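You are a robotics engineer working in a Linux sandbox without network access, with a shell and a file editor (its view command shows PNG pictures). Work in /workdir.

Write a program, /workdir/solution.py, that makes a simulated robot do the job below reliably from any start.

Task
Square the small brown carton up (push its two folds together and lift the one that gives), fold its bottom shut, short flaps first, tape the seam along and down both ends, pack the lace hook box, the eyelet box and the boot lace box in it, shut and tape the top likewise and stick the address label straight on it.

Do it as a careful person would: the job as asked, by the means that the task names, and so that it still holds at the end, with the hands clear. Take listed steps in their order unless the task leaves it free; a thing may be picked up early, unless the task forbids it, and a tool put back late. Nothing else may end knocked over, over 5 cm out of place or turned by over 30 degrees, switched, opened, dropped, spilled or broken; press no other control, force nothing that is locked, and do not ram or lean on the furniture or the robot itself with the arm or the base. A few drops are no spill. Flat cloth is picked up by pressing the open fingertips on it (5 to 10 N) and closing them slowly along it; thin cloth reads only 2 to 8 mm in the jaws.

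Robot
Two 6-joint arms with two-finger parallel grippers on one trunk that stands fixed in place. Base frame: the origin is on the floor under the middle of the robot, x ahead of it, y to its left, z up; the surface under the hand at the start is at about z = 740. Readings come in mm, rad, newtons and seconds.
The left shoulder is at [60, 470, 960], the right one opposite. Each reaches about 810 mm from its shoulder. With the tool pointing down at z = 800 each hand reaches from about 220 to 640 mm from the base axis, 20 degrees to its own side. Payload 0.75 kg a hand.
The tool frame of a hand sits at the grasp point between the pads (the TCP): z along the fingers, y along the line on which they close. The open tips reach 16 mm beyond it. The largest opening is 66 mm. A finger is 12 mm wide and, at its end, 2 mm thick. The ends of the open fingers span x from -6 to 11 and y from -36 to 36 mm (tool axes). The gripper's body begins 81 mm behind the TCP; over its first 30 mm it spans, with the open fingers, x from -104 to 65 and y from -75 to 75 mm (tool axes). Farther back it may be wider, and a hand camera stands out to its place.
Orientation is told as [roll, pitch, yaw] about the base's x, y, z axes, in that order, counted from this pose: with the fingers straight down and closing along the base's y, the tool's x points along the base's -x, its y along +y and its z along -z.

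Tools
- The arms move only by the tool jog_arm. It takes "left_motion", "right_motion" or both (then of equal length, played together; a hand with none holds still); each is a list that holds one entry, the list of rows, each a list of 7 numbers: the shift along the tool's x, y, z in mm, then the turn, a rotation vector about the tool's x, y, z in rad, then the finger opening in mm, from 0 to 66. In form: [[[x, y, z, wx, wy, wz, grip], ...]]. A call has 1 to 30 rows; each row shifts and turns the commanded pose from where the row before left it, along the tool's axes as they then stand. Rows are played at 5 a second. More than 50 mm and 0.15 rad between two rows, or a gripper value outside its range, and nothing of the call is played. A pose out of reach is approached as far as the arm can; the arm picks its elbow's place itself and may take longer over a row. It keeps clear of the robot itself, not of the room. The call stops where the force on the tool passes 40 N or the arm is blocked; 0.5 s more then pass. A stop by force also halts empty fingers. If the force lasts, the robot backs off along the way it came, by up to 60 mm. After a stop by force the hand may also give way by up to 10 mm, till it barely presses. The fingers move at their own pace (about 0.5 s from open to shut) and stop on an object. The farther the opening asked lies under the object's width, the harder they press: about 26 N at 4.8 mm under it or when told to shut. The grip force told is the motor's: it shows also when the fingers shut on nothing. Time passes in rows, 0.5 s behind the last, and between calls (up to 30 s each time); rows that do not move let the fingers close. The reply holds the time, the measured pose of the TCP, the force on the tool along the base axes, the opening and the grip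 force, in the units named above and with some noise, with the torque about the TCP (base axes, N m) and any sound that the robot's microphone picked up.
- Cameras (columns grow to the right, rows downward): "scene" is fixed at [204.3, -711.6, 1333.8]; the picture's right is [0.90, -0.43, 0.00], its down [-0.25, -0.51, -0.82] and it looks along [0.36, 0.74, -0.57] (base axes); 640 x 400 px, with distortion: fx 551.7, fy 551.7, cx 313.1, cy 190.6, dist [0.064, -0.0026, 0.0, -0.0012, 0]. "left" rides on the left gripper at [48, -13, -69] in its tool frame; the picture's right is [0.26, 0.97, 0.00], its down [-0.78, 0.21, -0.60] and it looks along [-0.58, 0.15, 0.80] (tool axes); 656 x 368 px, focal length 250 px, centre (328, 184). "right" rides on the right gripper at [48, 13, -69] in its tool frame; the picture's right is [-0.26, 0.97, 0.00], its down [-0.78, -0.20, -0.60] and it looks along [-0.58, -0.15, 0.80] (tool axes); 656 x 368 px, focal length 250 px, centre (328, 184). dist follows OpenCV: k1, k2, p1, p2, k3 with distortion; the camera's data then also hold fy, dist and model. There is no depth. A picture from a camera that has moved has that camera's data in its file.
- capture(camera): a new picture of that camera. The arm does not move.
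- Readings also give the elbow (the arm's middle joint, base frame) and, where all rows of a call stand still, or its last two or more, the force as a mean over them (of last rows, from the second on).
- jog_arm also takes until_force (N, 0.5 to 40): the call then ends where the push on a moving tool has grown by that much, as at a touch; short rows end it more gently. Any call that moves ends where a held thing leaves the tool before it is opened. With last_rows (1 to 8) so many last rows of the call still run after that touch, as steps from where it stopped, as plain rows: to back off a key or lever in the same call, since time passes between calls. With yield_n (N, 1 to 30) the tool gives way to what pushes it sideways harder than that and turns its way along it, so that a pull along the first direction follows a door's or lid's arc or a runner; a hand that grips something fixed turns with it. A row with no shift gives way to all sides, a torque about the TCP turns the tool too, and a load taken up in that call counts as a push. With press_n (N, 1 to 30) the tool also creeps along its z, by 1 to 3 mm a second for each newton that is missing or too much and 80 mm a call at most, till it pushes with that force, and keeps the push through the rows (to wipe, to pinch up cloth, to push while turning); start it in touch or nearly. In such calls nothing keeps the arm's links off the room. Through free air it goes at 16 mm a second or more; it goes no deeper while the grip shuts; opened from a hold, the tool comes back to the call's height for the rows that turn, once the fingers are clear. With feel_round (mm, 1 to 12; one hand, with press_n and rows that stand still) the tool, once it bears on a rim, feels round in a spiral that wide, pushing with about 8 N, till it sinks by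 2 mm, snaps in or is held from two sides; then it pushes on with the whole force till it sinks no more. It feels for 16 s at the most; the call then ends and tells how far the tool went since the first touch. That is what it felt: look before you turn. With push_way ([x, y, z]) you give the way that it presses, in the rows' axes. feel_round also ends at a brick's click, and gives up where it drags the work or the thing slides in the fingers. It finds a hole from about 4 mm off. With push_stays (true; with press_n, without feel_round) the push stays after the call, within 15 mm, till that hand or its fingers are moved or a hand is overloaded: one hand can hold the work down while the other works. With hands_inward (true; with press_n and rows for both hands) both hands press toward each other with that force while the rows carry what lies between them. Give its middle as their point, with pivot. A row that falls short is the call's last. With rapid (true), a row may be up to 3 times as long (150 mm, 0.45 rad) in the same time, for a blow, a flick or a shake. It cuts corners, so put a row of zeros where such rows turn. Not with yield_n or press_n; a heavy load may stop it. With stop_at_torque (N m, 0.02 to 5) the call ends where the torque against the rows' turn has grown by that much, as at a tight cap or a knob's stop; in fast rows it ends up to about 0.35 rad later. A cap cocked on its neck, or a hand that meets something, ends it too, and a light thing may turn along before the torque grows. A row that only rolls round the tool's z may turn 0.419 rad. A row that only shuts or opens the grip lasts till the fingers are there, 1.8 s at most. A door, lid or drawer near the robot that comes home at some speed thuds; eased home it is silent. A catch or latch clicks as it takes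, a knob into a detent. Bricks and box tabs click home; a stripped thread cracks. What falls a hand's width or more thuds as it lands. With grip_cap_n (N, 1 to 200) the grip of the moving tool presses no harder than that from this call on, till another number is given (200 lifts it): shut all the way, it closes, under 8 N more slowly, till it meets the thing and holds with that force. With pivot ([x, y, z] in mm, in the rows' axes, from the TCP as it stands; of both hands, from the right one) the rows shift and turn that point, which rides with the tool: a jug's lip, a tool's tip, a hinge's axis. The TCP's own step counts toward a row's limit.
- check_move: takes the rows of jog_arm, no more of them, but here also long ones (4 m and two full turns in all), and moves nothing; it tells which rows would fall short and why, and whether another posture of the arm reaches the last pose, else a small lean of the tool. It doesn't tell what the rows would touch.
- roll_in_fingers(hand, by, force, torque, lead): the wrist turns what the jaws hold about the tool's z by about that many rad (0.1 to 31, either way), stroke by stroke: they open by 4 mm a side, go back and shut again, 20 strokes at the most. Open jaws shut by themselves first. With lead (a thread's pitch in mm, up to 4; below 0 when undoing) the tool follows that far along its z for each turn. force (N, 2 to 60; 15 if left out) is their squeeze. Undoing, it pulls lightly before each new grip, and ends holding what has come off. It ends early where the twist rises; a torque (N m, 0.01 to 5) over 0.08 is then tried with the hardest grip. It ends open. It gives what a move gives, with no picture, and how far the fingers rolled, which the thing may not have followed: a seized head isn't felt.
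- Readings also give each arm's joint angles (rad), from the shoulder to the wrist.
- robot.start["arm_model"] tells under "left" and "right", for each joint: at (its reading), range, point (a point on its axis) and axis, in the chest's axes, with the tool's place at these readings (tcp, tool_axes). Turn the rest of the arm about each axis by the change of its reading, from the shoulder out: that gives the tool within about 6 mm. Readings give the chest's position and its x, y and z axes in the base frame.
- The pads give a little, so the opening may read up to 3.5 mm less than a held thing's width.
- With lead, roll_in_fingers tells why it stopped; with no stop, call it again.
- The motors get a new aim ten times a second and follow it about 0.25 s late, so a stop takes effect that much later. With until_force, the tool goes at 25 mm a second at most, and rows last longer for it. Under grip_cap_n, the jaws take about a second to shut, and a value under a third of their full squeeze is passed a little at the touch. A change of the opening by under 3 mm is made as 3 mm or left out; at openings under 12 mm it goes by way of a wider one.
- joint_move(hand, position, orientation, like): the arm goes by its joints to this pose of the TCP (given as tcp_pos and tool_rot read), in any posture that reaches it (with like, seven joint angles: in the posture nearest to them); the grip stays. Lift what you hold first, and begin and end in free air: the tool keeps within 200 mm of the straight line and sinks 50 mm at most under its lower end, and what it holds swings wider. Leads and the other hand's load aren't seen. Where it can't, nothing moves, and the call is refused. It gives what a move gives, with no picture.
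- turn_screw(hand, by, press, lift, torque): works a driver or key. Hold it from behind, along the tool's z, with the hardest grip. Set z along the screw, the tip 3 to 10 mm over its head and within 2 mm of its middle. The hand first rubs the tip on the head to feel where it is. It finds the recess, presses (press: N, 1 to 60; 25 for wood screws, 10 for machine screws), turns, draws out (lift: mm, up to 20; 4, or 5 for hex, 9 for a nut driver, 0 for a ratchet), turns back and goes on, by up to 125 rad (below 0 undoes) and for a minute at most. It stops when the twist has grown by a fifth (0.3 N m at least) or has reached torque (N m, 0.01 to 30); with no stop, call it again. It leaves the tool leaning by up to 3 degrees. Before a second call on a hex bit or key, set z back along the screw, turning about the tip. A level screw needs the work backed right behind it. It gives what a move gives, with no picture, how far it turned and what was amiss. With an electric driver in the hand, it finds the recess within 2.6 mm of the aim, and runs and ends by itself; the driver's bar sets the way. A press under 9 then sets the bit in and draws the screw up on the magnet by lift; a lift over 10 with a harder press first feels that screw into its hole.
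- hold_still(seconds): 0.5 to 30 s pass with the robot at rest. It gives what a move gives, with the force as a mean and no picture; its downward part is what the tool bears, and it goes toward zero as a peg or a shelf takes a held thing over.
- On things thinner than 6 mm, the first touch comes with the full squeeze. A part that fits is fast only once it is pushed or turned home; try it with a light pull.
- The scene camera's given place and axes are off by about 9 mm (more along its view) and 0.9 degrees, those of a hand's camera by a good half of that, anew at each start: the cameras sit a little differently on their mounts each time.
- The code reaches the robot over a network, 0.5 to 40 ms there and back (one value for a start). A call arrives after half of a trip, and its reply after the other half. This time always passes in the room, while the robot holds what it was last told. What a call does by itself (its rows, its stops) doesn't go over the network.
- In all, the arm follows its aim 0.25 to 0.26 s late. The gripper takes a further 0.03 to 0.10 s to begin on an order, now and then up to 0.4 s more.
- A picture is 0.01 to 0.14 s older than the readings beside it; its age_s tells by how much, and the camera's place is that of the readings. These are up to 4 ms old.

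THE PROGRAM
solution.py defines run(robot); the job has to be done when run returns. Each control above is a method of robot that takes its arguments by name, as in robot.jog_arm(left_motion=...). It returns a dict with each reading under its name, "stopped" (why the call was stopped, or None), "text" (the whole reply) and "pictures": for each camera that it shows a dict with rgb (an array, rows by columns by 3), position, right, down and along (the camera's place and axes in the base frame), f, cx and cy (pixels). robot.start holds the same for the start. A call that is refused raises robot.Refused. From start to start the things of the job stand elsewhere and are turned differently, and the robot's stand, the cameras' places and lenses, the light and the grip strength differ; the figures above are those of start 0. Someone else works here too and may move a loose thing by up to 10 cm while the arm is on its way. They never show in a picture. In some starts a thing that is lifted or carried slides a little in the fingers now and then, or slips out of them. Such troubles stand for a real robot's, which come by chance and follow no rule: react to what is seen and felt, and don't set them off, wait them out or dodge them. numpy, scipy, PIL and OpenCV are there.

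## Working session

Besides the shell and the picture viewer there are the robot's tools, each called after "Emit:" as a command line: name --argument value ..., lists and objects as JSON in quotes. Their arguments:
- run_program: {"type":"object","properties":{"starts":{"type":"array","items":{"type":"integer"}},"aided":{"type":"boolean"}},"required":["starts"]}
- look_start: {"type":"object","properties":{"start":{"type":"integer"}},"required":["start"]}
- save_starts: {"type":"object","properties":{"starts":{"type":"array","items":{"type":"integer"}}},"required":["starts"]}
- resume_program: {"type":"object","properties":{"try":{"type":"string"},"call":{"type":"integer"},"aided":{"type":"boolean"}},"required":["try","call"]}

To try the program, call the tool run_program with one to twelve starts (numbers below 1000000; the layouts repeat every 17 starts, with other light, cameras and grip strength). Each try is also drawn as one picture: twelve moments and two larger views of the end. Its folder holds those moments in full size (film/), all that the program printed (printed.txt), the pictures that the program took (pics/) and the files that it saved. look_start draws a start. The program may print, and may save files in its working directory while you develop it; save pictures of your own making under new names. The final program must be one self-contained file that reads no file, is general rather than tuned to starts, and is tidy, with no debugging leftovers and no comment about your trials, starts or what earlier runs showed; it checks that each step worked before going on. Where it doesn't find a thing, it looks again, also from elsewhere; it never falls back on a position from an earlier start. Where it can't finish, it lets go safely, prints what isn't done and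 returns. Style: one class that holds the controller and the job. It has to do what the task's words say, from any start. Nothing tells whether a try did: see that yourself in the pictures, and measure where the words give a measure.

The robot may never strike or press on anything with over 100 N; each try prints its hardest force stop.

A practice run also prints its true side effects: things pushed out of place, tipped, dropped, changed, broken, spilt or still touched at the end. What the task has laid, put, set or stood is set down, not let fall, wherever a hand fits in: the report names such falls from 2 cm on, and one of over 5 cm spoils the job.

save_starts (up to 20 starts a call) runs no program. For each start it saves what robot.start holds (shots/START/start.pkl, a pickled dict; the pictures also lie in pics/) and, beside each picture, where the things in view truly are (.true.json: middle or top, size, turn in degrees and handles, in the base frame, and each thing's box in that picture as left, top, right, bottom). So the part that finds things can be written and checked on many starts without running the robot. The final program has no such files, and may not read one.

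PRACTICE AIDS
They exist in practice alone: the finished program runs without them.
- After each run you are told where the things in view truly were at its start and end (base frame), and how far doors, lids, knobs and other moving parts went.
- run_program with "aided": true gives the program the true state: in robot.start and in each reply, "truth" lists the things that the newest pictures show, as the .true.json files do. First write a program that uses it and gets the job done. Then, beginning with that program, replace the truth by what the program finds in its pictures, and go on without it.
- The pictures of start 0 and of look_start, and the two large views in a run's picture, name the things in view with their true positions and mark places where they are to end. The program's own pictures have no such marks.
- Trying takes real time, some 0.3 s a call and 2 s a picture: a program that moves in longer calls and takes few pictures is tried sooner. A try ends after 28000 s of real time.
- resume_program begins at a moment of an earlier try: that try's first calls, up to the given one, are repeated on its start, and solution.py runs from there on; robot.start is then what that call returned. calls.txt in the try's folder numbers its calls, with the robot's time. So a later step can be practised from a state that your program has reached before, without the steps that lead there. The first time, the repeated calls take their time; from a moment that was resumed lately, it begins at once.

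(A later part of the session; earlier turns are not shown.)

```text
truly, parts that move: small brown carton left bottom flap turns from 90 (shut) to 0 (open) degrees: 0 at the start, 0 to 151.7 on the way, 89.7 at the end; small brown carton front bottom flap turns from 90 (shut) to 0 (open) degrees: -0 at the start, -0 to 90.4 on the way, 90 at the end; small brown carton left wall turns from 90 (shut) to 0 (open) degrees: 2 at the start, 2 to 135 on the way, 87.3 at the end; small brown carton back bottom flap turns from 90 (shut) to 0 (open) degrees: 0 at the start, -17.6 to 90.4 on the way, 90 at the end; small brown carton back wall turns from 90 (shut) to 0 (open) degrees: 178 at the start, 45 to 178 on the way, 92.7 at the end; small brown carton left top flap turns from 90 (shut) to 0 (open) degrees: 0 at the start, 0 to 151.3 on the way, 91.6 at the end; small brown carton front top flap turns from 90 (shut) to 0 (open) degrees: -0 at the start, -1.8 to 90.4 on the way, 90.4 at the end; small brown carton right wall turns from 90 (shut) to 0 (open) degrees: 2 at the start, 2 to 135 on the way, 87.3 at the end
Trouble in pack1: the move was stopped (stopped in row 5 (left hand): the held thing left the tool; the commanded pose is now the measured one).

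start 190: the program ran to its end; ended at 2145 s after 1041 calls; force stops 0; side effects: none; picture: runs/098_start190/film.png
truly, at the start (base frame, mm): small brown carton middle [440.0, -278.0, 742.0], turned -76.0 degrees; lace hook box middle [321.0, 122.0, 766.0], turned 88.0 degrees; small brown carton inside top [397.0, -289.0, 813.0], turned -76.0 degrees; eyelet box middle [324.0, 209.0, 765.0], turned 88.0 degrees; boot lace box middle [326.0, 293.0, 764.0], turned 88.0 degrees; address label middle [532.0, 33.0, 815.0], turned -90.0 degrees; small brown carton left bottom flap middle [353.0, -269.0, 748.0], turned to 0.0 degrees (shut 90.0, open 0.0); small brown carton left wall middle [433.0, -249.0, 748.0], turned to 2.0 degrees (shut 90.0, open 0.0); small brown carton front bottom flap middle [356.0, -299.0, 742.0], turned to 0.0 degrees (shut 90.0, open 0.0); small brown carton left top flap middle [513.0, -230.0, 748.0], turned to 0.0 degrees (shut 90.0, open 0.0); small brown carton front top flap middle [524.0, -258.0, 742.0], turned to 0.0 degrees (shut 90.0, open 0.0); goods board middle [324.0, 207.0, 744.0], turned 88.0 degrees; small brown carton back bottom flap middle [389.0, -435.0, 751.0], turned to 0.0 degrees (shut 90.0, open 0.0); small brown carton back wall middle [473.0, -414.0, 751.0], turned to 178.0 degrees (shut 90.0, open 0.0); label feeder middle [558.0, 33.0, 777.0], turned -90.0 degrees; small brown carton right bottom flap middle [400.0, -463.0, 744.0], turned to -0.0 degrees (shut 90.0, open 0.0)
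truly, at the end (base frame, mm): small brown carton middle [321.0, -144.0, 792.0], turned 52.0 degrees; address label middle [385.0, -190.0, 845.0], turned -37.0 degrees; plate board middle [543.0, 568.0, 750.0], turned -90.0 degrees; red tape gun middle [485.0, -612.0, 769.0], turned 6.0 degrees
truly, parts that move: small brown carton left bottom flap turns from 90 (shut) to 0 (open) degrees: 0 at the start, 0 to 156.8 on the way, 89.9 at the end; small brown carton left wall turns from 90 (shut) to 0 (open) degrees: 2 at the start, 2 to 135 on the way, 87.7 at the end; small brown carton front bottom flap turns from 90 (shut) to 0 (open) degrees: 0 at the start, 0 to 90.6 on the way, 90 at the end; small brown carton left top flap turns from 90 (shut) to 0 (open) degrees: 0 at the start, 0 to 154.2 on the way, 93.6 at the end; small brown carton front top flap turns from 90 (shut) to 0 (open) degrees: 0 at the start, -2.4 to 90.5 on the way, 90.4 at the end; small brown carton back bottom flap turns from 90 (shut) to 0 (open) degrees: 0 at the start, -19.4 to 90.8 on the way, 90 at the end; small brown carton back wall turns from 90 (shut) to 0 (open) degrees: 178 at the start, 45 to 178 on the way, 92.3 at the end; small brown carton right bottom flap turns from 90 (shut) to 0 (open) degrees: -0 at the start, -0 to 152.9 on the way, 89.7 at the end
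Trouble in tape1: the gun has turned in the fingers.
Trouble in tape1: the move was stopped (stopped in row 6 (right hand): the held thing left the tool; the commanded pose is now the measured one).
Trouble in pack0: the move was stopped (stopped in row 5 (right hand): the held thing left the tool; the commanded pose is now the measured one).
Trouble in tape2: a long flap catches on a short one.

start 191: the program ran to its end; ended at 1504 s after 761 calls; force stops 0; side effects: none; picture: runs/098_start191/film.png
truly, at the start (base frame, mm): small brown carton middle [396.0, -182.0, 742.0], turned -97.0 degrees; lace hook box middle [296.0, 14.0, 766.0], turned 83.0 degrees; small brown carton inside top [352.0, -177.0, 813.0], turned -97.0 degrees; eyelet box middle [308.0, 100.0, 765.0], turned 83.0 degrees; boot lace box middle [318.0, 183.0, 764.0], turned 83.0 degrees; address label middle [464.0, 111.0, 815.0], turned -105.0 degrees; goods board middle [307.0, 98.0, 744.0], turned 83.0 degrees; small brown carton left wall middle [399.0, -152.0, 748.0], turned to 2.0 degrees (shut 90.0, open 0.0); small brown carton left bottom flap middle [318.0, -142.0, 748.0], turned to 0.0 degrees (shut 90.0, open 0.0); small brown carton front bottom flap middle [310.0, -172.0, 742.0], turned to 0.0 degrees (shut 90.0, open 0.0); label feeder middle [489.0, 104.0, 777.0], turned -105.0 degrees; small brown carton back wall middle [379.0, -321.0, 751.0], turned to 178.0 degrees (shut 90.0, open 0.0); small brown carton left top flap middle [481.0, -162.0, 748.0], turned to 0.0 degrees (shut 90.0, open 0.0); small brown carton back bottom flap middle [294.0, -311.0, 751.0], turned to 0.0 degrees (shut 90.0, open 0.0); small brown carton front top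 flap middle [482.0, -192.0, 742.0], turned to 0.0 degrees (shut 90.0, open 0.0); small brown carton back top flap middle [465.0, -331.0, 751.0], turned to 0.0 degrees (shut 90.0, open 0.0)
truly, at the end (base frame, mm): small brown carton middle [309.0, -156.0, 792.0], turned 55.0 degrees; address label middle [365.0, -187.0, 845.0], turned 147.0 degrees; small brown carton left top flap middle [330.0, -248.0, 837.0], turned to 93.0 degrees (shut 90.0, open 0.0); red tape gun middle [460.0, -545.0, 769.0], turned 18.0 degrees; small brown carton back top flap middle [401.0, -213.0, 843.0], turned to 90.3 degrees (shut 90.0, open 0.0); small brown carton left wall middle [311.0, -278.0, 792.0], turned to 87.4 degrees (shut 90.0, open 0.0); edge fence middle [493.0, 552.0, 769.0], turned -180.0 degrees; small brown carton front top flap middle [338.0, -176.0, 843.0], turned to 90.4 degrees (shut 90.0, open 0.0); striker plate middle [493.0, 614.0, 765.0], turned -180.0 degrees; plate board middle [493.0, 618.0, 750.0], turned -90.0 degrees; small brown carton right top flap middle [408.0, -141.0, 839.0], turned to 90.2 degrees (shut 90.0, open 0.0)
truly, parts that move: small brown carton left wall turns from 90 (shut) to 0 (open) degrees: 2 at the start, 2 to 135 on the way, 87.4 at the end; small brown carton left bottom flap turns from 90 (shut) to 0 (open) degrees: 0 at the start, 0 to 153.1 on the way, 89.7 at the end; small brown carton front bottom flap turns from 90 (shut) to 0 (open) degrees: 0 at the start, 0 to 90.4 on the way, 90 at the end; small brown carton back wall turns from 90 (shut) to 0 (open) degrees: 178 at the start, 45 to 178 on the way, 92.6 at the end; small brown carton left top flap turns from 90 (shut) to 0 (open) degrees: 0 at the start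, 0 to 153.6 on the way, 93 at the end; small brown carton back bottom flap turns from 90 (shut) to 0 (open) degrees: 0 at the start, -16.6 to 90.5 on the way, 90 at the end; small brown carton front top flap turns from 90 (shut) to 0 (open) degrees: 0 at the start, -0.8 to 90.4 on the way, 90.4 at the end; small brown carton back top flap turns from 90 (shut) to 0 (open) degrees: 0 at the start, -1.8 to 90.5 on the way, 90.3 at the end

start 192: the program ran to its end; ended at 1483 s after 743 calls; force stops 0; side effects: none; picture: runs/098_start192/film.png
truly, at the start (base frame, mm): small brown carton middle [405.0, -157.0, 742.0], turned -93.0 degrees; lace hook box middle [316.0, 203.0, 766.0], turned -86.0 degrees; small brown carton inside top [361.0, -155.0, 813.0], turned -93.0 degrees; eyelet box middle [321.0, 117.0, 765.0], turned -86.0 degrees; boot lace box middle [327.0, 33.0, 764.0], turned -86.0 degrees; address label middle [461.0, 171.0, 815.0], turned -101.0 degrees; small brown carton back bottom flap middle [312.0, -292.0, 751.0], turned to 0.0 degrees (shut 90.0, open 0.0); small brown carton back wall middle [398.0, -297.0, 751.0], turned to 178.0 degrees (shut 90.0, open 0.0); small brown carton front bottom flap middle [319.0, -152.0, 742.0], turned to 0.0 degrees (shut 90.0, open 0.0); small brown carton left bottom flap middle [325.0, -122.0, 748.0], turned to 0.0 degrees (shut 90.0, open 0.0); goods board middle [321.0, 119.0, 744.0], turned -86.0 degrees; small brown carton left wall middle [407.0, -127.0, 748.0], turned to 2.0 degrees (shut 90.0, open 0.0); small brown carton right bottom flap middle [314.0, -322.0, 744.0], turned to -0.0 degrees (shut 90.0, open 0.0); small brown carton right wall middle [396.0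, -327.0, 744.0], turned to 2.0 degrees (shut 90.0, open 0.0); label feeder middle [486.0, 167.0, 777.0], turned -101.0 degrees; small brown carton back top flap middle [484.0, -301.0, 751.0], turned to 0.0 degrees (shut 90.0, open 0.0)
truly, at the end (base frame, mm): small brown carton middle [327.0, -152.0, 792.0], turned 50.0 degrees; address label middle [379.0, -191.0, 845.0], turned 140.0 degrees; edge fence middle [493.0, 552.0, 769.0], turned -180.0 degrees; striker plate middle [493.0, 614.0, 765.0], turned -180.0 degrees; plate board middle [493.0, 618.0, 750.0], turned -90.0 degrees; red tape gun middle [490.0, -561.0, 769.0], turned -21.0 degrees; small brown carton left wall middle [318.0, -274.0, 792.0], turned to 87.2 degrees (shut 90.0, open 0.0); small brown carton left top flap middle [340.0, -245.0, 839.0], turned to 90.0 degrees (shut 90.0, open 0.0)
truly, parts that move: small brown carton back bottom flap turns from 90 (shut) to 0 (open) degrees: 0 at the start, -17.9 to 90.5 on the way, 90 at the end; small brown carton back wall turns from 90 (shut) to 0 (open) degrees: 178 at the start, 45 to 178 on the way, 92.8 at the end; small brown carton front bottom flap turns from 90 (shut) to 0 (open) degrees: 0 at the start, 0 to 90.4 on the way, 90 at the end; small brown carton left bottom flap turns from 90 (shut) to 0 (open) degrees: 0 at the start, 0 to 153.3 on the way, 89.9 at the end; small brown carton left wall turns from 90 (shut) to 0 (open) degrees: 2 at the start, 2 to 135 on the way, 87.2 at the end; small brown carton right bottom flap turns from 90 (shut) to 0 (open) degrees: -0 at the start, -0 to 151.9 on the way, 89.7 at the end; small brown carton right wall turns from 90 (shut) to 0 (open) degrees: 2 at the start, 2 to 135 on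 the way, 87.2 at the end; small brown carton back top flap turns from 90 (shut) to 0 (open) degrees: 0 at the start, -2.2 to 90.4 on the way, 90.1 at the end

start 193: the program ran to its end; ended at 2137 s after 1068 calls; force stops 0; side effects: none; picture: runs/098_start193/film.png
truly, at the start (base frame, mm): small brown carton middle [361.0, -193.0, 742.0], turned -65.0 degrees; lace hook box middle [379.0, 367.0, 766.0], turned -85.0 degrees; small brown carton inside top [320.0, -212.0, 813.0], turned -65.0 degrees; eyelet box middle [386.0, 280.0, 765.0], turned -85.0 degrees; boot lace box middle [393.0, 196.0, 764.0], turned -85.0 degrees; address label middle [534.0, 168.0, 815.0], turned -88.0 degrees; goods board middle [386.0, 282.0, 744.0], turned -85.0 degrees; label feeder middle [560.0, 169.0, 777.0], turned -88.0 degrees; small brown carton left bottom flap middle [273.0, -201.0, 748.0], turned to 0.0 degrees (shut 90.0, open 0.0); small brown carton left wall middle [348.0, -166.0, 748.0], turned to 2.0 degrees (shut 90.0, open 0.0); small brown carton front bottom flap middle [282.0, -230.0, 742.0], turned to 0.0 degrees (shut 90.0, open 0.0); small brown carton left top flap middle [423.0, -131.0, 748.0], turned to 0.0 degrees (shut 90.0, open 0.0); small brown carton front top flap middle [439.0, -157.0, 742.0], turned to 0.0 degrees (shut 90.0, open 0.0); small brown carton back bottom flap middle [341.0, -357.0, 751.0], turned to 0.0 degrees (shut 90.0, open 0.0); small brown carton back wall middle [419.0, -320.0, 751.0], turned to 178.0 degrees (shut 90.0, open 0.0); small brown carton back top flap middle [498.0, -284.0, 751.0], turned to 0.0 degrees (shut 90.0, open 0.0)
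truly, at the end (base frame, mm): small brown carton middle [266.0, -154.0, 792.0], turned 47.0 degrees; address label middle [534.0, 168.0, 815.0], turned -88.0 degrees; red tape gun middle [386.0, -452.0, 767.0], turned 152.0 degrees; small brown carton back top flap middle [354.0, -228.0, 864.0], turned to 53.2 degrees (shut 90.0, open 0.0); small brown carton left top flap middle [274.0, -248.0, 838.0], turned to 91.8 degrees (shut 90.0, open 0.0); small brown carton back wall middle [375.0, -248.0, 792.0], turned to 92.8 degrees (shut 90.0, open 0.0); edge fence middle [543.0, 602.0, 769.0], turned -180.0 degrees; small brown carton front top flap middle [287.0, -174.0, 864.0], turned to 53.2 degrees (shut 90.0, open 0.0); goods board middle [386.0, 282.0, 744.0], turned -85.0 degrees; small brown carton right top flap middle [367.0, -154.0, 839.0], turned to 90.5 degrees (shut 90.0, open 0.0); striker plate middle [543.0, 664.0, 765.0], turned -180.0 degrees; plate board middle [543.0, 668.0, 750.0], turned -90.0 degrees
truly, parts that move: small brown carton left bottom flap turns from 90 (shut) to 0 (open) degrees: 0 at the start, 0 to 148.9 on the way, 89.8 at the end; small brown carton left wall turns from 90 (shut) to 0 (open) degrees: 2 at the start, 2 to 135 on the way, 87.2 at the end; small brown carton front bottom flap turns from 90 (shut) to 0 (open) degrees: 0 at the start, -1.4 to 90.4 on the way, 90 at the end; small brown carton left top flap turns from 90 (shut) to 0 (open) degrees: 0 at the start, 0 to 151.6 on the way, 91.8 at the end; small brown carton front top flap turns from 90 (shut) to 0 (open) degrees: 0 at the start, -2.3 to 90.4 on the way, 53.2 at the end; small brown carton back bottom flap turns from 90 (shut) to 0 (open) degrees: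 0 at the start, -19.6 to 90.4 on the way, 90 at the end; small brown carton back wall turns from 90 (shut) to 0 (open) degrees: 178 at the start, 45 to 178 on the way, 92.8 at the end; small brown carton back top flap turns from 90 (shut) to 0 (open) degrees: 0 at the start, -1.8 to 90.4 on the way, 53.2 at the end
Trouble in square: the move was stopped (out of reach).
Trouble in tape2: the gun has turned in the fingers.
Trouble in tape2: the gun has turned in the fingers.
Trouble in tape2: the gun has turned in the fingers.
Trouble in tape2: the gun has turned in the fingers.
Trouble in tape2: the tape did not stick.

start 194: the program ran to its end; ended at 1618 s after 788 calls; force stops 0; side effects: none; picture: runs/098_start194/film.png
truly, at the start (base frame, mm): small brown carton middle [440.0, -61.0, 742.0], turned -93.0 degrees; lace hook box middle [322.0, 318.0, 766.0], turned -87.0 degrees; small brown carton inside top [395.0, -58.0, 813.0], turned -93.0 degrees; eyelet box middle [327.0, 231.0, 765.0], turned -87.0 degrees; boot lace box middle [331.0, 147.0, 764.0], turned -87.0 degrees; address label middle [522.0, 281.0, 815.0], turned -90.0 degrees; small brown carton left bottom flap middle [359.0, -26.0, 748.0], turned to 0.0 degrees (shut 90.0, open 0.0); small brown carton front bottom flap middle [353.0, -56.0, 742.0], turned to 0.0 degrees (shut 90.0, open 0.0); small brown carton left wall middle [441.0, -31.0, 748.0], turned to 2.0 degrees (shut 90.0, open 0.0); goods board middle [327.0, 233.0, 744.0], turned -87.0 degrees; small brown carton back bottom flap middle [346.0, -196.0, 751.0], turned to 0.0 degrees (shut 90.0, open 0.0); small brown carton back wall middle [432.0, -200.0, 751.0], turned to 178.0 degrees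 (shut 90.0, open 0.0); small brown carton left top flap middle [524.0, -35.0, 748.0], turned to 0.0 degrees (shut 90.0, open 0.0); label feeder middle [548.0, 282.0, 777.0], turned -90.0 degrees; small brown carton front top flap middle [526.0, -65.0, 742.0], turned to 0.0 degrees (shut 90.0, open 0.0); small brown carton back top flap middle [518.0, -205.0, 751.0], turned to 0.0 degrees (shut 90.0, open 0.0)
truly, at the end (base frame, mm): small brown carton middle [302.0, -153.0, 792.0], turned 48.0 degrees; address label middle [349.0, -193.0, 845.0], turned 138.0 degrees; small brown carton back top flap middle [386.0, -222.0, 843.0], turned to 90.2 degrees (shut 90.0, open 0.0); red tape gun middle [479.0, -432.0, 769.0], turned 14.0 degrees; small brown carton front top flap middle [329.0, -177.0, 843.0], turned to 90.4 degrees (shut 90.0, open 0.0); small brown carton right top flap middle [402.0, -151.0, 839.0], turned to 90.2 degrees (shut 90.0, open 0.0)
truly, parts that move: small brown carton left bottom flap turns from 90 (shut) to 0 (open) degrees: 0 at the start, 0 to 153 on the way, 89.9 at the end; small brown carton front bottom flap turns from 90 (shut) to 0 (open) degrees: 0 at the start, 0 to 90.5 on the way, 90 at the end; small brown carton left wall turns from 90 (shut) to 0 (open) degrees: 2 at the start, 2 to 135 on the way, 88.1 at the end; small brown carton back bottom flap turns from 90 (shut) to 0 (open) degrees: 0 at the start, -18.6 to 90.5 on the way, 90 at the end; small brown carton back wall turns from 90 (shut) to 0 (open) degrees: 178 at the start, 45 to 178 on the way, 91.9 at the end; small brown carton left top flap turns from 90 (shut) to 0 (open) degrees: 0 at the start, 0 to 150.7 on the way, 91.2 at the end; small brown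 carton front top flap turns from 90 (shut) to 0 (open) degrees: 0 at the start, -1.9 to 90.5 on the way, 90.4 at the end; small brown carton back top flap turns from 90 (shut) to 0 (open) degrees: 0 at the start, -2.1 to 90.5 on the way, 90.2 at the end

start 195: the program ran to its end; ended at 1536 s after 778 calls; force stops 0; side effects: none; picture: runs/098_start195/film.png
truly, at the start (base frame, mm): small brown carton middle [395.0, -104.0, 742.0], turned -88.0 degrees; lace hook box middle [332.0, 330.0, 766.0], turned -94.0 degrees; small brown carton inside top [350.0, -105.0, 813.0], turned -88.0 degrees; eyelet box middle [327.0, 244.0, 765.0], turned -94.0 degrees; boot lace box middle [322.0, 160.0, 764.0], turned -94.0 degrees; address label middle [477.0, 167.0, 815.0], turned -108.0 degrees; goods board middle [327.0, 246.0, 744.0], turned -94.0 degrees; label feeder middle [502.0, 159.0, 777.0], turned -108.0 degrees; small brown carton left bottom flap middle [311.0, -76.0, 748.0], turned to 0.0 degrees (shut 90.0, open 0.0); small brown carton front bottom flap middle [308.0, -107.0, 742.0], turned to 0.0 degrees (shut 90.0, open 0.0); small brown carton left wall middle [394.0, -74.0, 748.0], turned to 2.0 degrees (shut 90.0, open 0.0); small brown carton back bottom flap middle [313.0, -246.0, 751.0], turned to 0.0 degrees (shut 90.0, open 0.0); small brown carton back wall middle [399.0, -244.0, 751.0], turned to 178.0 degrees (shut 90.0, open 0.0); small brown carton left top flap middle [476.0, -71.0, 748.0], turned to 0.0 degrees (shut 90.0, open 0.0); small brown carton front top flap middle [481.0, -101.0, 742.0], turned to 0.0 degrees (shut 90.0, open 0.0); small brown carton back top flap middle [486.0, -241.0, 751.0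], turned to 0.0 degrees (shut 90.0, open 0.0)
truly, at the end (base frame, mm): small brown carton middle [323.0, -137.0, 792.0], turned 50.0 degrees; address label middle [375.0, -174.0, 845.0], turned 140.0 degrees; red tape gun middle [487.0, -538.0, 769.0], turned -7.0 degrees; small brown carton back top flap middle [408.0, -204.0, 843.0], turned to 90.3 degrees (shut 90.0, open 0.0); small brown carton front top flap middle [350.0, -160.0, 843.0], turned to 90.5 degrees (shut 90.0, open 0.0); small brown carton right top flap middle [422.0, -132.0, 838.0], turned to 92.0 degrees (shut 90.0, open 0.0)
truly, parts that move: small brown carton left bottom flap turns from 90 (shut) to 0 (open) degrees: 0 at the start, 0 to 151.8 on the way, 89.9 at the end; small brown carton front bottom flap turns from 90 (shut) to 0 (open) degrees: 0 at the start, 0 to 90.6 on the way, 90 at the end; small brown carton left wall turns from 90 (shut) to 0 (open) degrees: 2 at the start, 2 to 135 on the way, 88.2 at the end; small brown carton back bottom flap turns from 90 (shut) to 0 (open) degrees: 0 at the start, -18.2 to 90.6 on the way, 90 at the end; small brown carton back wall turns from 90 (shut) to 0 (open) degrees: 178 at the start, 45 to 178 on the way, 91.8 at the end; small brown carton left top flap turns from 90 (shut) to 0 (open) degrees: 0 at the start, 0 to 153.6 on the way, 94.7 at the end; small brown carton front top flap turns from 90 (shut) to 0 (open) degrees: 0 at the start, -1.1 to 90.7 on the way, 90.5 at the end; small brown carton back top flap turns from 90 (shut) to 0 (open) degrees: 0 at the start, -1.8 to 90.5 on the way, 90.3 at the end

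start 196: the program ran to its end; ended at 1530 s after 810 calls; force stops 0; side effects: none; picture: runs/098_start196/film.png
truly, at the start (base frame, mm): small brown carton middle [448.0, -231.0, 742.0], turned -125.0 degrees; lace hook box middle [329.0, 137.0, 766.0], turned 91.0 degrees; small brown carton inside top [411.0, -205.0, 813.0], turned -125.0 degrees; eyelet box middle [327.0, 224.0, 765.0], turned 91.0 degrees; boot lace box middle [324.0, 308.0, 764.0], turned 91.0 degrees; address label middle [521.0, 169.0, 815.0], turned -110.0 degrees; small brown carton left bottom flap middle [397.0, -159.0, 748.0], turned to 0.0 degrees (shut 90.0, open 0.0); small brown carton front bottom flap middle [377.0, -182.0, 742.0], turned to 0.0 degrees (shut 90.0, open 0.0); small brown carton left wall middle [465.0, -206.0, 748.0], turned to 2.0 degrees (shut 90.0, open 0.0); small brown carton back bottom flap middle [297.0, -296.0, 751.0], turned to 0.0 degrees (shut 90.0, open 0.0); goods board middle [327.0, 222.0, 744.0], turned 91.0 degrees; small brown carton back wall middle [368.0, -346.0, 751.0], turned to 178.0 degrees (shut 90.0, open 0.0); small brown carton right bottom flap middle [283.0, -323.0, 744.0], turned to -0.0 degrees (shut 90.0, open 0.0); small brown carton left top flap middle [533.0, -253.0, 748.0], turned to 0.0 degrees (shut 90.0, open 0.0); small brown carton right wall middle [350.0, -371.0, 744.0], turned to 2.0 degrees (shut 90.0, open 0.0); small brown carton front top flap middle [518.0, -280.0, 742.0], turned to 0.0 degrees (shut 90.0, open 0.0)
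truly, at the end (base frame, mm): small brown carton middle [309.0, -154.0, 792.0], turned 50.0 degrees; address label middle [354.0, -198.0, 845.0], turned 139.0 degrees; small brown carton left top flap middle [322.0, -248.0, 839.0], turned to 90.7 degrees (shut 90.0, open 0.0); small brown carton back top flap middle [395.0, -219.0, 843.0], turned to 90.1 degrees (shut 90.0, open 0.0); small brown carton left wall middle [300.0, -276.0, 792.0], turned to 87.2 degrees (shut 90.0, open 0.0); red tape gun middle [517.0, -563.0, 769.0], turned -28.0 degrees; edge fence middle [543.0, 552.0, 769.0], turned -180.0 degrees; small brown carton back wall middle [423.0, -242.0, 792.0], turned to 92.8 degrees (shut 90.0, open 0.0); small brown carton front top flap middle [336.0, -177.0, 843.0], turned to 90.3 degrees (shut 90.0, open 0.0); striker plate middle [543.0, 614.0, 765.0], turned -180.0 degrees; plate board middle [543.0, 618.0, 750.0], turned -90.0 degrees; goods board middle [327.0, 222.0, 744.0], turned 91.0 degrees
truly, parts that move: small brown carton left bottom flap turns from 90 (shut) to 0 (open) degrees: 0 at the start, 0 to 150.8 on the way, 89.8 at the end; small brown carton front bottom flap turns from 90 (shut) to 0 (open) degrees: 0 at the start, 0 to 90.4 on the way, 90 at the end; small brown carton left wall turns from 90 (shut) to 0 (open) degrees: 2 at the start, 2 to 135 on the way, 87.2 at the end; small brown carton back bottom flap turns from 90 (shut) to 0 (open) degrees: 0 at the start, -7.8 to 90.5 on the way, 90 at the end; small brown carton back wall turns from 90 (shut) to 0 (open) degrees: 178 at the start, 45 to 178 on the way, 92.8 at the end; small brown carton right bottom flap turns from 90 (shut) to 0 (open) degrees: -0 at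 the start, -0 to 154.5 on the way, 89.7 at the end; small brown carton left top flap turns from 90 (shut) to 0 (open) degrees: 0 at the start, 0 to 151.3 on the way, 90.7 at the end; small brown carton right wall turns from 90 (shut) to 0 (open) degrees: 2 at the start, 2 to 135 on the way, 87.2 at the end

start 197: the program ran to its end; ended at 1652 s after 786 calls; force stops 5, the hardest at 40 N; side effects: none; picture: runs/098_start197/film.png
truly, at the start (base frame, mm): small brown carton middle [380.0, -164.0, 742.0], turned -114.0 degrees; lace hook box middle [329.0, 197.0, 766.0], turned -91.0 degrees; small brown carton inside top [340.0, -146.0, 813.0], turned -114.0 degrees; eyelet box middle [328.0, 110.0, 765.0], turned -91.0 degrees; boot lace box middle [327.0, 26.0, 764.0], turned -91.0 degrees; address label middle [464.0, 196.0, 815.0], turned -79.0 degrees; label feeder middle [490.0, 201.0, 777.0], turned -79.0 degrees; goods board middle [328.0, 112.0, 744.0], turned -91.0 degrees; small brown carton back wall middle [324.0, -292.0, 751.0], turned to 178.0 degrees (shut 90.0, open 0.0); small brown carton left wall middle [393.0, -137.0, 748.0], turned to 2.0 degrees (shut 90.0, open 0.0); small brown carton left bottom flap middle [317.0, -103.0, 748.0], turned to 0.0 degrees (shut 90.0, open 0.0); small brown carton front bottom flap middle [302.0, -129.0, 742.0], turned to 0.0 degrees (shut 90.0, open 0.0); small brown carton back bottom flap middle [245.0, -257.0, 751.0], turned to 0.0 degrees (shut 90.0, open 0.0); small brown carton left top flap middle [468.0, -170.0, 748.0], turned to 0.0 degrees (shut 90.0, open 0.0); small brown carton front top flap middle [459.0, -199.0, 742.0], turned to 0.0 degrees (shut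 90.0, open 0.0); small brown carton back top flap middle [403.0, -327.0, 751.0], turned to 0.0 degrees (shut 90.0, open 0.0)
truly, at the end (base frame, mm): small brown carton middle [303.0, -141.0, 792.0], turned 52.0 degrees; boot lace box middle [371.0, -167.0, 794.0], turned 55.0 degrees; red tape gun middle [519.0, -511.0, 769.0], turned -21.0 degrees; orange t-shirt middle [407.0, -847.0, 784.0], its own corners (two of the hem, then the upper outer ends) [[501.0, -839.0, 744.0], [396.0, -867.0, 742.0], [487.0, -718.0, 752.0], [476.0, -907.0, 741.0]], the middle of its top edge [296.0, -815.0, 744.0], 12% lying open; small brown carton back top flap middle [419.0, -225.0, 879.0], turned to 1.4 degrees (shut 90.0, open 0.0)
truly, parts that move: small brown carton back wall turns from 90 (shut) to 0 (open) degrees: 178 at the start, 45 to 178 on the way, 92.5 at the end; small brown carton left wall turns from 90 (shut) to 0 (open) degrees: 2 at the start, 2 to 135 on the way, 87.5 at the end; small brown carton left bottom flap turns from 90 (shut) to 0 (open) degrees: 0 at the start, 0 to 152.3 on the way, 89.7 at the end; small brown carton front bottom flap turns from 90 (shut) to 0 (open) degrees: 0 at the start, 0 to 90.5 on the way, 89.8 at the end; small brown carton back bottom flap turns from 90 (shut) to 0 (open) degrees: 0 at the start, -19.2 to 90.5 on the way, 90 at the end; small brown carton left top flap turns from 90 (shut) to 0 (open) degrees: 0 at the start, 0 to 151.7 on the way, 90.5 at the end; small brown carton front top flap turns from 90 (shut) to 0 (open) degrees: 0 at the start, -1.3 to 11.9 on the way, 1.3 at the end; small brown carton back top flap turns from 90 (shut) to 0 (open) degrees: 0 at the start, -1.9 to 3 on the way,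 1.4 at the end
Trouble in tape2: the move was stopped (stopped in row 9 (left hand): the force on the tool passed its limit at 40 N (the readings are from after the stop); the commanded pose is now the measured one).
Trouble in tape2: the move was stopped (stopped in row 9 (left hand): the force on the tool passed its limit at 40 N (the readings are from after the stop); the commanded pose is now the measured one).
Trouble in tape2: the move was stopped (stopped in row 9 (left hand): the force on the tool passed its limit at 40 N (the readings are from after the stop); the commanded pose is now the measured one).
Trouble in tape2: the move was stopped (stopped in row 9 (left hand): the force on the tool passed its limit at 40 N (the readings are from after the stop); the commanded pose is now the measured one).
Trouble in tape2: the move was stopped (stopped in row 9 (left hand): the force on the tool passed its limit at 40 N (the readings are from after the stop); the commanded pose is now the measured one).

start 198: the program ran to its end; ended at 1645 s after 815 calls; force stops 0; side effects: none; picture: runs/098_start198/film.png
truly, at the start (base frame, mm): small brown carton middle [418.0, -100.0, 742.0], turned -90.0 degrees; lace hook box middle [369.0, 117.0, 766.0], turned 87.0 degrees; small brown carton inside top [373.0, -100.0, 813.0], turned -90.0 degrees; eyelet box middle [374.0, 204.0, 765.0], turned 86.0 degrees; boot lace box middle [379.0, 288.0, 764.0], turned 86.0 degrees; address label middle [522.0, 220.0, 815.0], turned -90.0 degrees; label feeder middle [548.0, 220.0, 777.0], turned -90.0 degrees; goods board middle [374.0, 202.0, 744.0], turned 87.0 degrees; small brown carton left bottom flap middle [336.0, -70.0, 748.0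], turned to 0.0 degrees (shut 90.0, open 0.0); small brown carton front bottom flap middle [332.0, -100.0, 742.0], turned to 0.0 degrees (shut 90.0, open 0.0); small brown carton left wall middle [418.0, -70.0, 748.0], turned to 2.0 degrees (shut 90.0, open 0.0); small brown carton back bottom flap middle [332.0, -240.0, 751.0], turned to 0.0 degrees (shut 90.0, open 0.0); small brown carton back wall middle [418.0, -240.0, 751.0], turned to 178.0 degrees (shut 90.0, open 0.0); small brown carton left top flap middle [500.0, -70.0, 748.0], turned to 0.0 degrees (shut 90.0, open 0.0); small brown carton front top flap middle [504.0, -100.0, 742.0], turned to 0.0 degrees (shut 90.0, open 0.0); small brown carton back top flap middle [504.0, -240.0, 751.0], turned to 0.0 degrees (shut 90.0, open 0.0)
truly, at the end (base frame, mm): small brown carton middle [310.0, -154.0, 792.0], turned 52.0 degrees; address label middle [363.0, -189.0, 845.0], turned 144.0 degrees; small brown carton back top flap middle [399.0, -216.0, 843.0], turned to 90.3 degrees (shut 90.0, open 0.0); red tape gun middle [497.0, -436.0, 769.0], turned -8.0 degrees; small brown carton front top flap middle [339.0, -176.0, 843.0], turned to 90.5 degrees (shut 90.0, open 0.0); small brown carton right top flap middle [410.0, -144.0, 838.0], turned to 91.4 degrees (shut 90.0, open 0.0); edge fence middle [543.0, 652.0, 769.0], turned -180.0 degrees
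truly, parts that move: small brown carton left bottom flap turns from 90 (shut) to 0 (open) degrees: 0 at the start, 0 to 154.2 on the way, 89.8 at the end; small brown carton front bottom flap turns from 90 (shut) to 0 (open) degrees: 0 at the start, 0 to 90.4 on the way, 90 at the end; small brown carton left wall turns from 90 (shut) to 0 (open) degrees: 2 at the start, 2 to 135 on the way, 87.8 at the end; small brown carton back bottom flap turns from 90 (shut) to 0 (open) degrees: 0 at the start, -19.7 to 90.4 on the way, 90 at the end; small brown carton back wall turns from 90 (shut) to 0 (open) degrees: 178 at the start, 45 to 178 on the way, 92.2 at the end; small brown carton left top flap turns from 90 (shut) to 0 (open) degrees: 0 at the start, 0 to 153.3 on the way, 94.2 at the end; small brown carton front top flap turns from 90 (shut) to 0 (open) degrees: 0 at the start, -2.8 to 90.7 on the way, 90.5 at the end; small brown carton back top flap turns from 90 (shut) to 0 (open) degrees: 0 at the start, -2.1 to 90.5 on the way, 90.3 at the end
Trouble in turn: there is no free place for the carton.
```

```bash
cd /workdir && grep TROUBLE runs/098*/log.txt | cut -c1-330; cat src/70_pack.py
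```

```text
runs/098_start187/log.txt:[486 1034s] TROUBLE pack1 the move was stopped (stopped in row 5 (right hand): the held thing left the tool; the commanded pose is now the measured one) @pack>prepare>travel
runs/098_start187/log.txt:[734 1508s] TROUBLE tape2 the left arm cannot reach its place @shut_and_tape>finish_tape>move
runs/098_start187/log.txt:[784 1612s] TROUBLE tape2 there is no room for the left hand @shut_and_tape>shut_long_flaps>face_flaps>prepare
runs/098_start188/log.txt:[351 761s] TROUBLE tape1 the tape does not run along the seam and down both ends in one piece @shut_and_tape
runs/098_start188/log.txt:[781 1520s] TROUBLE tape2 the move was stopped (stopped in row 9 (left hand): the force on the tool passed its limit at 40 N (the readings are from after the stop); the commanded pose is now the measured one) @shut_and_tape>shut_long_flaps>fold_both
runs/098_start188/log.txt:[814 1590s] TROUBLE tape2 the move was stopped (stopped in row 9 (left hand): the force on the tool passed its limit at 40 N (the readings are from after the stop); the commanded pose is now the measured one) @shut_and_tape>shut_long_flaps>fold_both
runs/098_start188/log.txt:[859 1693s] TROUBLE tape2 the move was stopped (stopped in row 9 (left hand): the force on the tool passed its limit at 40 N (the readings are from after the stop); the commanded pose is now the measured one) @shut_and_tape>shut_long_flaps>fold_both
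runs/098_start188/log.txt:[891 1764s] TROUBLE tape2 the move was stopped (stopped in row 9 (left hand): the force on the tool passed its limit at 40 N (the readings are from after the stop); the commanded pose is now the measured one) @shut_and_tape>shut_long_flaps>fold_both
runs/098_start188/log.txt:[926 1839s] TROUBLE tape2 a long flap catches on a short one @shut_and_tape>shut_long_flaps
runs/098_start189/log.txt:[467 923s] TROUBLE pack1 the move was stopped (stopped in row 5 (left hand): the held thing left the tool; the commanded pose is now the measured one) @pack>pass_on>pick>nudge>move
runs/098_start190/log.txt:[303 699s] TROUBLE tape1 the gun has turned in the fingers @shut_and_tape>start_tape>sight_gun>sight_gun
runs/098_start190/log.txt:[362 826s] TROUBLE tape1 the move was stopped (stopped in row 6 (right hand): the held thing left the tool; the commanded pose is now the measured one) @shut_and_tape>fetch_gun
runs/098_start190/log.txt:[560 1197s] TROUBLE pack0 the move was stopped (stopped in row 5 (right hand): the held thing left the tool; the commanded pose is now the measured one) @pack>pick>nudge>move
runs/098_start190/log.txt:[811 1680s] TROUBLE tape2 a long flap catches on a short one @shut_and_tape>shut_long_flaps
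runs/098_start193/log.txt:[109 276s] TROUBLE square the move was stopped (out of reach) @square_up>open_carton>move
runs/098_start193/log.txt:[722 1450s] TROUBLE tape2 the gun has turned in the fingers @shut_and_tape>start_tape>sight_gun>sight_gun
runs/098_start193/log.txt:[794 1596s] TROUBLE tape2 the gun has turned in the fingers @shut_and_tape>start_tape>sight_gun>sight_gun
runs/098_start193/log.txt:[863 1742s] TROUBLE tape2 the gun has turned in the fingers @shut_and_tape>start_tape>sight_gun>sight_gun
runs/098_start193/log.txt:[942 1891s] TROUBLE tape2 the gun has turned in the fingers @shut_and_tape>start_tape>sight_gun>sight_gun
runs/098_start193/log.txt:[1044 2073s] TROUBLE tape2 the tape did not stick @shut_and_tape>start_tape>touch_wall>roll_on_wall
runs/098_start197/log.txt:[608 1248s] TROUBLE tape2 the move was stopped (stopped in row 9 (left hand): the force on the tool passed its limit at 40 N (the readings are from after the stop); the commanded pose is now the measured one) @shut_and_tape>shut_long_flaps>fold_both
runs/098_start197/log.txt:[639 1321s] TROUBLE tape2 the move was stopped (stopped in row 9 (left hand): the force on the tool passed its limit at 40 N (the readings are from after the stop); the commanded pose is now the measured one) @shut_and_tape>shut_long_flaps>fold_both
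runs/098_start197/log.txt:[686 1425s] TROUBLE tape2 the move was stopped (stopped in row 9 (left hand): the force on the tool passed its limit at 40 N (the readings are from after the stop); the commanded pose is now the measured one) @shut_and_tape>shut_long_flaps>fold_both
runs/098_start197/log.txt:[719 1499s] TROUBLE tape2 the move was stopped (stopped in row 9 (left hand): the force on the tool passed its limit at 40 N (the readings are from after the stop); the commanded pose is now the measured one) @shut_and_tape>shut_long_flaps>fold_both
runs/098_start197/log.txt:[751 1572s] TROUBLE tape2 the move was stopped (stopped in row 9 (left hand): the force on the tool passed its limit at 40 N (the readings are from after the stop); the commanded pose is now the measured one) @shut_and_tape>shut_long_flaps>fold_both
runs/098_start198/log.txt:[360 790s] TROUBLE turn there is no free place for the carton @turn_over>free_spot

    # -------------------------------------------------------------------------------------------------- packing

    def grasp_of(self, name, heading, dip, beyond, depth):
        """The tool's pose in a box's own axes, for a grasp across its width and this far beyond its middle."""
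        return level(heading) * beyond + Z * (GOODS[name][1][2] - depth), pointing(heading, dip)

    def picking_way(self, name, *grasp):
        pose = absolute(self.place_of(name), self.grasp_of(name, *grasp))
        return [shifted(pose, 15 * Z - 80 * pose[1][:, 2]), shifted(pose, 25 * Z), pose]

    def pick(self, hand, name, grasps):
        """Lift one of the goods with the best of these grasps."""
        _, over, grasp = self.reach_for(hand, name, partial(self.picking_way, name), grasps, 66)
        self.move(**{hand: over})
        self.settle(hand)
        self.move(8, **{hand: grasp})
        self.settle(hand)
        if not -6 < self.fingers(hand, 0) - GOODS[name][1][1] < 3:
            raise RuntimeError(f'the fingers missed the {name}')
        self.take_up(hand, name, relative(self.place_of(name), grasp))
        self.nudge(hand, 70 * Z, 15)

    def packing_grasps(self, name):
        return [(heading, *STOWAGE[name].grasp, -4) for heading in (0, 180)]

    def fitting(self, hand, name, grasps, enough):
        """Those of the grasps for which the hand has this much room."""
        return [grasp for grasp in grasps if self.choose(
            hand, [(None, self.picking_way(name, *grasp))], (name, *SIDE), 66, enough).room >= enough]

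    def passing_place(self, name):
        """A free place that both hands reach, and the left hand's grasps that fit it.

        It is on the table or the board if that can be, else on top of another of the goods.
        """
        (middle, axes), spots = self.place_of('board'), []
        for x, y, yaw in PASSING_SPOTS:
            on_board = (np.abs(([x, y, 0] - middle) @ axes) < np.divide(BOARD, 2) - 22)[:2].all()
            spots.append(((x, y, yaw, TABLE + BOARD[2] * on_board), 'board' if on_board else name))
        spots += [(self.things[base].at + [0, 0, 0, GOODS[base][1][2]], base) for base in GOODS
                  if base != name and base in self.things]
        for taking, enough in ((9, 9), (4, 4), (0, 9), (0, 0), (self.least_room(), 4), (self.least_room(), 0)):
            grasps = self.fitting('left', name, PASSING_GRASPS, taking)
            for at, base in spots if grasps else []:
                at = np.array(at, float)
                with self.supposing(name, at):
                    if (self.leeway(self.things[name].shape(at), name, base) > 2 * enough
                            and self.fitting('right', name, self.packing_grasps(name), enough + 4)
                            and self.fitting('left', name, grasps, enough)):
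                        return at, self.fitting('left', name, grasps, enough)
        raise RuntimeError(f'there is no place to pass the {name} on')

    def lay_down(self, hand, at):
        """Set the box in the hand down at this place and let go of it."""
        rest = absolute((np.r_[at[:2], at[3]], yawed(at[2])), self.arm[hand].grasp)
        self.prepare(hand, [(None, [shifted(rest, 70 * Z), shifted(rest, 20 * Z)])])
        self.set_down(hand, rest)
        self.put_down(hand).at = at
        self.fingers(hand, 66)
        self.nudge(hand, 90 * Z)

    def pass_on(self, name):
        """With the left hand, put one of the goods down where the right hand can take it."""
        at, grasps = self.passing_place(name)
        self.pick('left', name, grasps)
        self.lay_down('left', at)
        self.park('left')

    def pack(self, name):
        """Set one of the goods in the carton.

        It enters lengthwise and is turned between the flaps; then it leans outward, so that the hand clears them.
        """
        carton, stow, (_, width, height) = self.things['carton'], STOWAGE[name], GOODS[name][1]
        if np.linalg.norm(self.things[name].at[:2] - carton.at[:2]) < SHORT:
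            return self.check_packed(name)
        for box in [box for box in GOODS if box in self.things and self.retries][::-1]:
            with suppress(RuntimeError):
                self.inspect(box, 'left', dip=65, distance=330)
        self.inspect('carton', 'right', dip=65)
        if not self.fitting('right', name, self.packing_grasps(name), 6 - 4 * self.retries):
            self.pass_on(name)
        self.pick('right', name, self.packing_grasps(name))
        grasp = self.arm['right'].grasp
        ahead = bearing(grasp[1][:, 2])

        def pose(side, share, z, lean=0, yaw=90):
            axes = turn(lean * level(carton.at[2] + 90)) @ yawed(carton.at[2] + yaw * side - ahead)
            middle = np.r_[self.by_carton(stow.along * share, stow.across * side * (share + 1) / 2)[:2], z + height / 2]
            return absolute((middle - axes[:, 2] * height / 2, axes), grasp)

        def way(side):
            floor = carton.rim - stow.depth
            return [pose(side, 0.3, carton.rim + FLAP + 25, yaw=25), pose(side, 0.3, carton.rim + 25, yaw=25),
                    pose(side, 0.3, carton.rim + 25), pose(side, 1, max(floor + 14, carton.rim - 35), stow.lean),
                    pose(side, 1, floor + 3, stow.lean)]

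        ways = ((side, way(side)) for side in ((1, -1) if carton.at[4] < carton.at[6] + 7 else (-1, 1)))
        _, entered, mouth, inside, rest = way(self.prepare('right', ways, ['carton', 'table']))
        self.settle('right')
        self.move(15, right=entered)
        self.move(15, 10, right=mouth)
        self.settle('right')
        self.move(10, right=inside)
        self.settle('right')
        self.move(5, right=rest)
        thing = self.put_down('right')
        thing.at = np.r_[self.by_carton(stow.along, stow.across)[:2], carton.at[2] + 90, carton.rim - stow.depth]
        self.fingers('right', width + 10)
        for station in (inside, mouth, shifted(mouth, FLAP * Z)):
            self.move(12, right=station)
        self.check_packed(name)

    def check_packed(self, name):
        """See the box in the carton, or else that it lies nowhere outside."""
        thing, carton = self.things[name], self.things['carton']
        views = [self.peek('right', self.by_carton(0, 0, -60), carton.at[2], 85, 300)]
        if self.share(views, thing.colours, thing.shape(self.measure(views, thing, thing.at)[0])) < 0.4:
            thing.at[3] = TABLE
            with suppress(RuntimeError):
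                self.find(name, self.overview('right'), 'right')
            if np.linalg.norm(thing.at[:2] - carton.at[:2]) > LONG:
                raise RuntimeError(f'the {name} is not in the carton')
        del self.things[name]

    # ------------------------------------------------------------------------------------------------ labelling

    def label_grasp(self, heading, dip, roll):
        """The tool's pose in the label's axes: aslant on the end that overhangs the feeder, jaws above each other."""
        inset = 13 + 3 * self.retries
        return tip_at(np.array([inset - LABEL[0] / 2, -22 * np.sign(heading), 0]), pointing(heading, dip, roll))

    def label_way(self, *grasp):
        place, pose = self.place_of('label'), self.label_grasp(*grasp)
        back = -40 * level(grasp[0])
        return [absolute(place, shifted(pose, off)) for off in (back + 60 * Z, back, 0, [-15, 0, 15], [-50, 0, 60])]

    def on_top(self, end, pose, along=0, up=0):
        """A pose that is told in the axes of a label in the middle of the carton's top, pointing to this end."""
        axes = yawed(self.things['carton'].at[2] + end)
        return absolute((self.by_carton(0, 0, CARD + up) + axes @ [along, -6, 0], axes), pose)

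    def dabbing(self, end, along, across, up, heading, dip):
        return self.on_top(end, tip_at(np.array([along, across, up]), pointing(heading, dip), FINGERTIP + 5 * X))

    def fetch_label(self):
        """Draw the label off its feeder, with the hand and grasp that have most room there and on the carton."""
        plans = []
        for hand, end in (('left', 180), ('right', 0)):
            for grasp in LABEL_GRASPS:
                laying = [self.on_top(end, self.label_grasp(*grasp), *at) for at in ((16, 115), (0, 9))]
                room = min(self.choose(hand, [(None, self.label_way(*grasp))], ('label', *SIDE), 30).room,
                           self.choose(hand, [(None, laying)], ('carton', *SIDE), 10).room)
                plans.append((min(room, 12), -len(plans), hand, end, grasp))
        _, _, hand, end, grasp = max(plans)
        self.things['label'].spread = 12, 12, 8, 6
        _, before, at, loose, clear = self.reach_for(hand, 'label', self.label_way, [grasp], 30)
        self.move(**{hand: before})
        self.settle(hand)
        self.move(8, **{hand: at})
        self.settle(hand)
        self.fingers(hand, 0)
        self.label_hold = hand, end, self.label_grasp(*grasp)
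        self.move(5, **{hand: loose})
        self.move(8, **{hand: clear})
        with suppress(RuntimeError):
            for _ in range(3):
                self.nudge(hand, 30 * Z, 15)

    def lay_label(self, hand, end, held):
        """Lay the label on the top, and have the other hand press it before letting go."""
        hanging = (dots([brick((-50, -38, -80), (57, 38, 0))]) - held[0]) @ held[1]
        self.arm[hand].spheres = np.c_[hanging, np.full(len(hanging), 3)]
        self.prepare(hand, [(None, [self.on_top(end, held, 16, 115)])])
        self.arm[hand].spheres = np.zeros((0, 4))
        self.settle(hand)
        for along, up in ((16, 75), (16, 60), (8, 40), (2, 20), (0, 9)):
            self.move(5, **{hand: self.on_top(end, held, along, up)})
        helper = other(hand)
        self.dab(helper, end, 12, 16, self.face_label(helper, end, [(12, 16)]))
        self.fingers(hand, 10)
        self.label_hold, self.label_laid = None, True
        self.nudge(hand, -42 * unit(self.aim(hand)[1][:, 2] * [1, 1, 0]), 3)
        self.nudge(helper, 15 * Z, 5)
        for side in SIDE:
            self.withdraw(side)
            self.park(side)

    def stick_label(self):
        """Stick the label on the carton's top and press it down all over, as far as that is still to do."""
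        if not self.label_laid:
            if not self.label_hold:
                self.fetch_label()
            self.lay_label(*self.label_hold)
        spots = list(product((20, 0, -20), (-16, 6, 28)))
        stance = self.face_label('right', 0, spots)
        for along, across in spots:
            self.move(8, right=self.dabbing(0, along, across, 14, *stance))
            self.dab('right', 0, along, across, stance)
        self.nudge('right', 15 * Z, 5)
        self.withdraw('right')
        self.check_label()

    def check_label(self):
        """See that the label lies straight on the carton's top."""
        carton = self.things['carton']
        carton.colours = 'card', 'amber', 'white'
        views = self.inspect('carton', 'right', dip=70, distance=300)
        middle = self.by_carton(0, 0, CARD)
        self.label_laid = self.recognise('label', views, (*middle[:2], carton.at[2], middle[2]))
        if not self.label_laid:
            raise RuntimeError('the label is not on the carton')
        if abs(wrap(self.things['label'].at[2] - carton.at[2], 180)) > 10:
            print('The label sticks askew.')

    def face_label(self, hand, end, spots):
        """Bring the open fingers over the label; gives the heading and dip in which they reach these spots on it."""
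        stances = product((end + 90, end + 70) if hand == 'right' else (-90, -110, -125), (60, 50, 40, 35))
        ways = ((stance, [self.dabbing(end, *spots[0], 60, *stance)] + [self.dabbing(end, *at, 0, *stance) for at in spots])
                for stance in stances)
        return self.prepare(hand, ways, ['carton'], 56)

    def dab(self, hand, end, along, across, stance):
        self.move(8, **{hand: self.dabbing(end, along, across, 3, *stance)})
        self.move(4, 3, **{hand: (*self.dabbing(end, along, across, 0, *stance), -14 * Z)})
```

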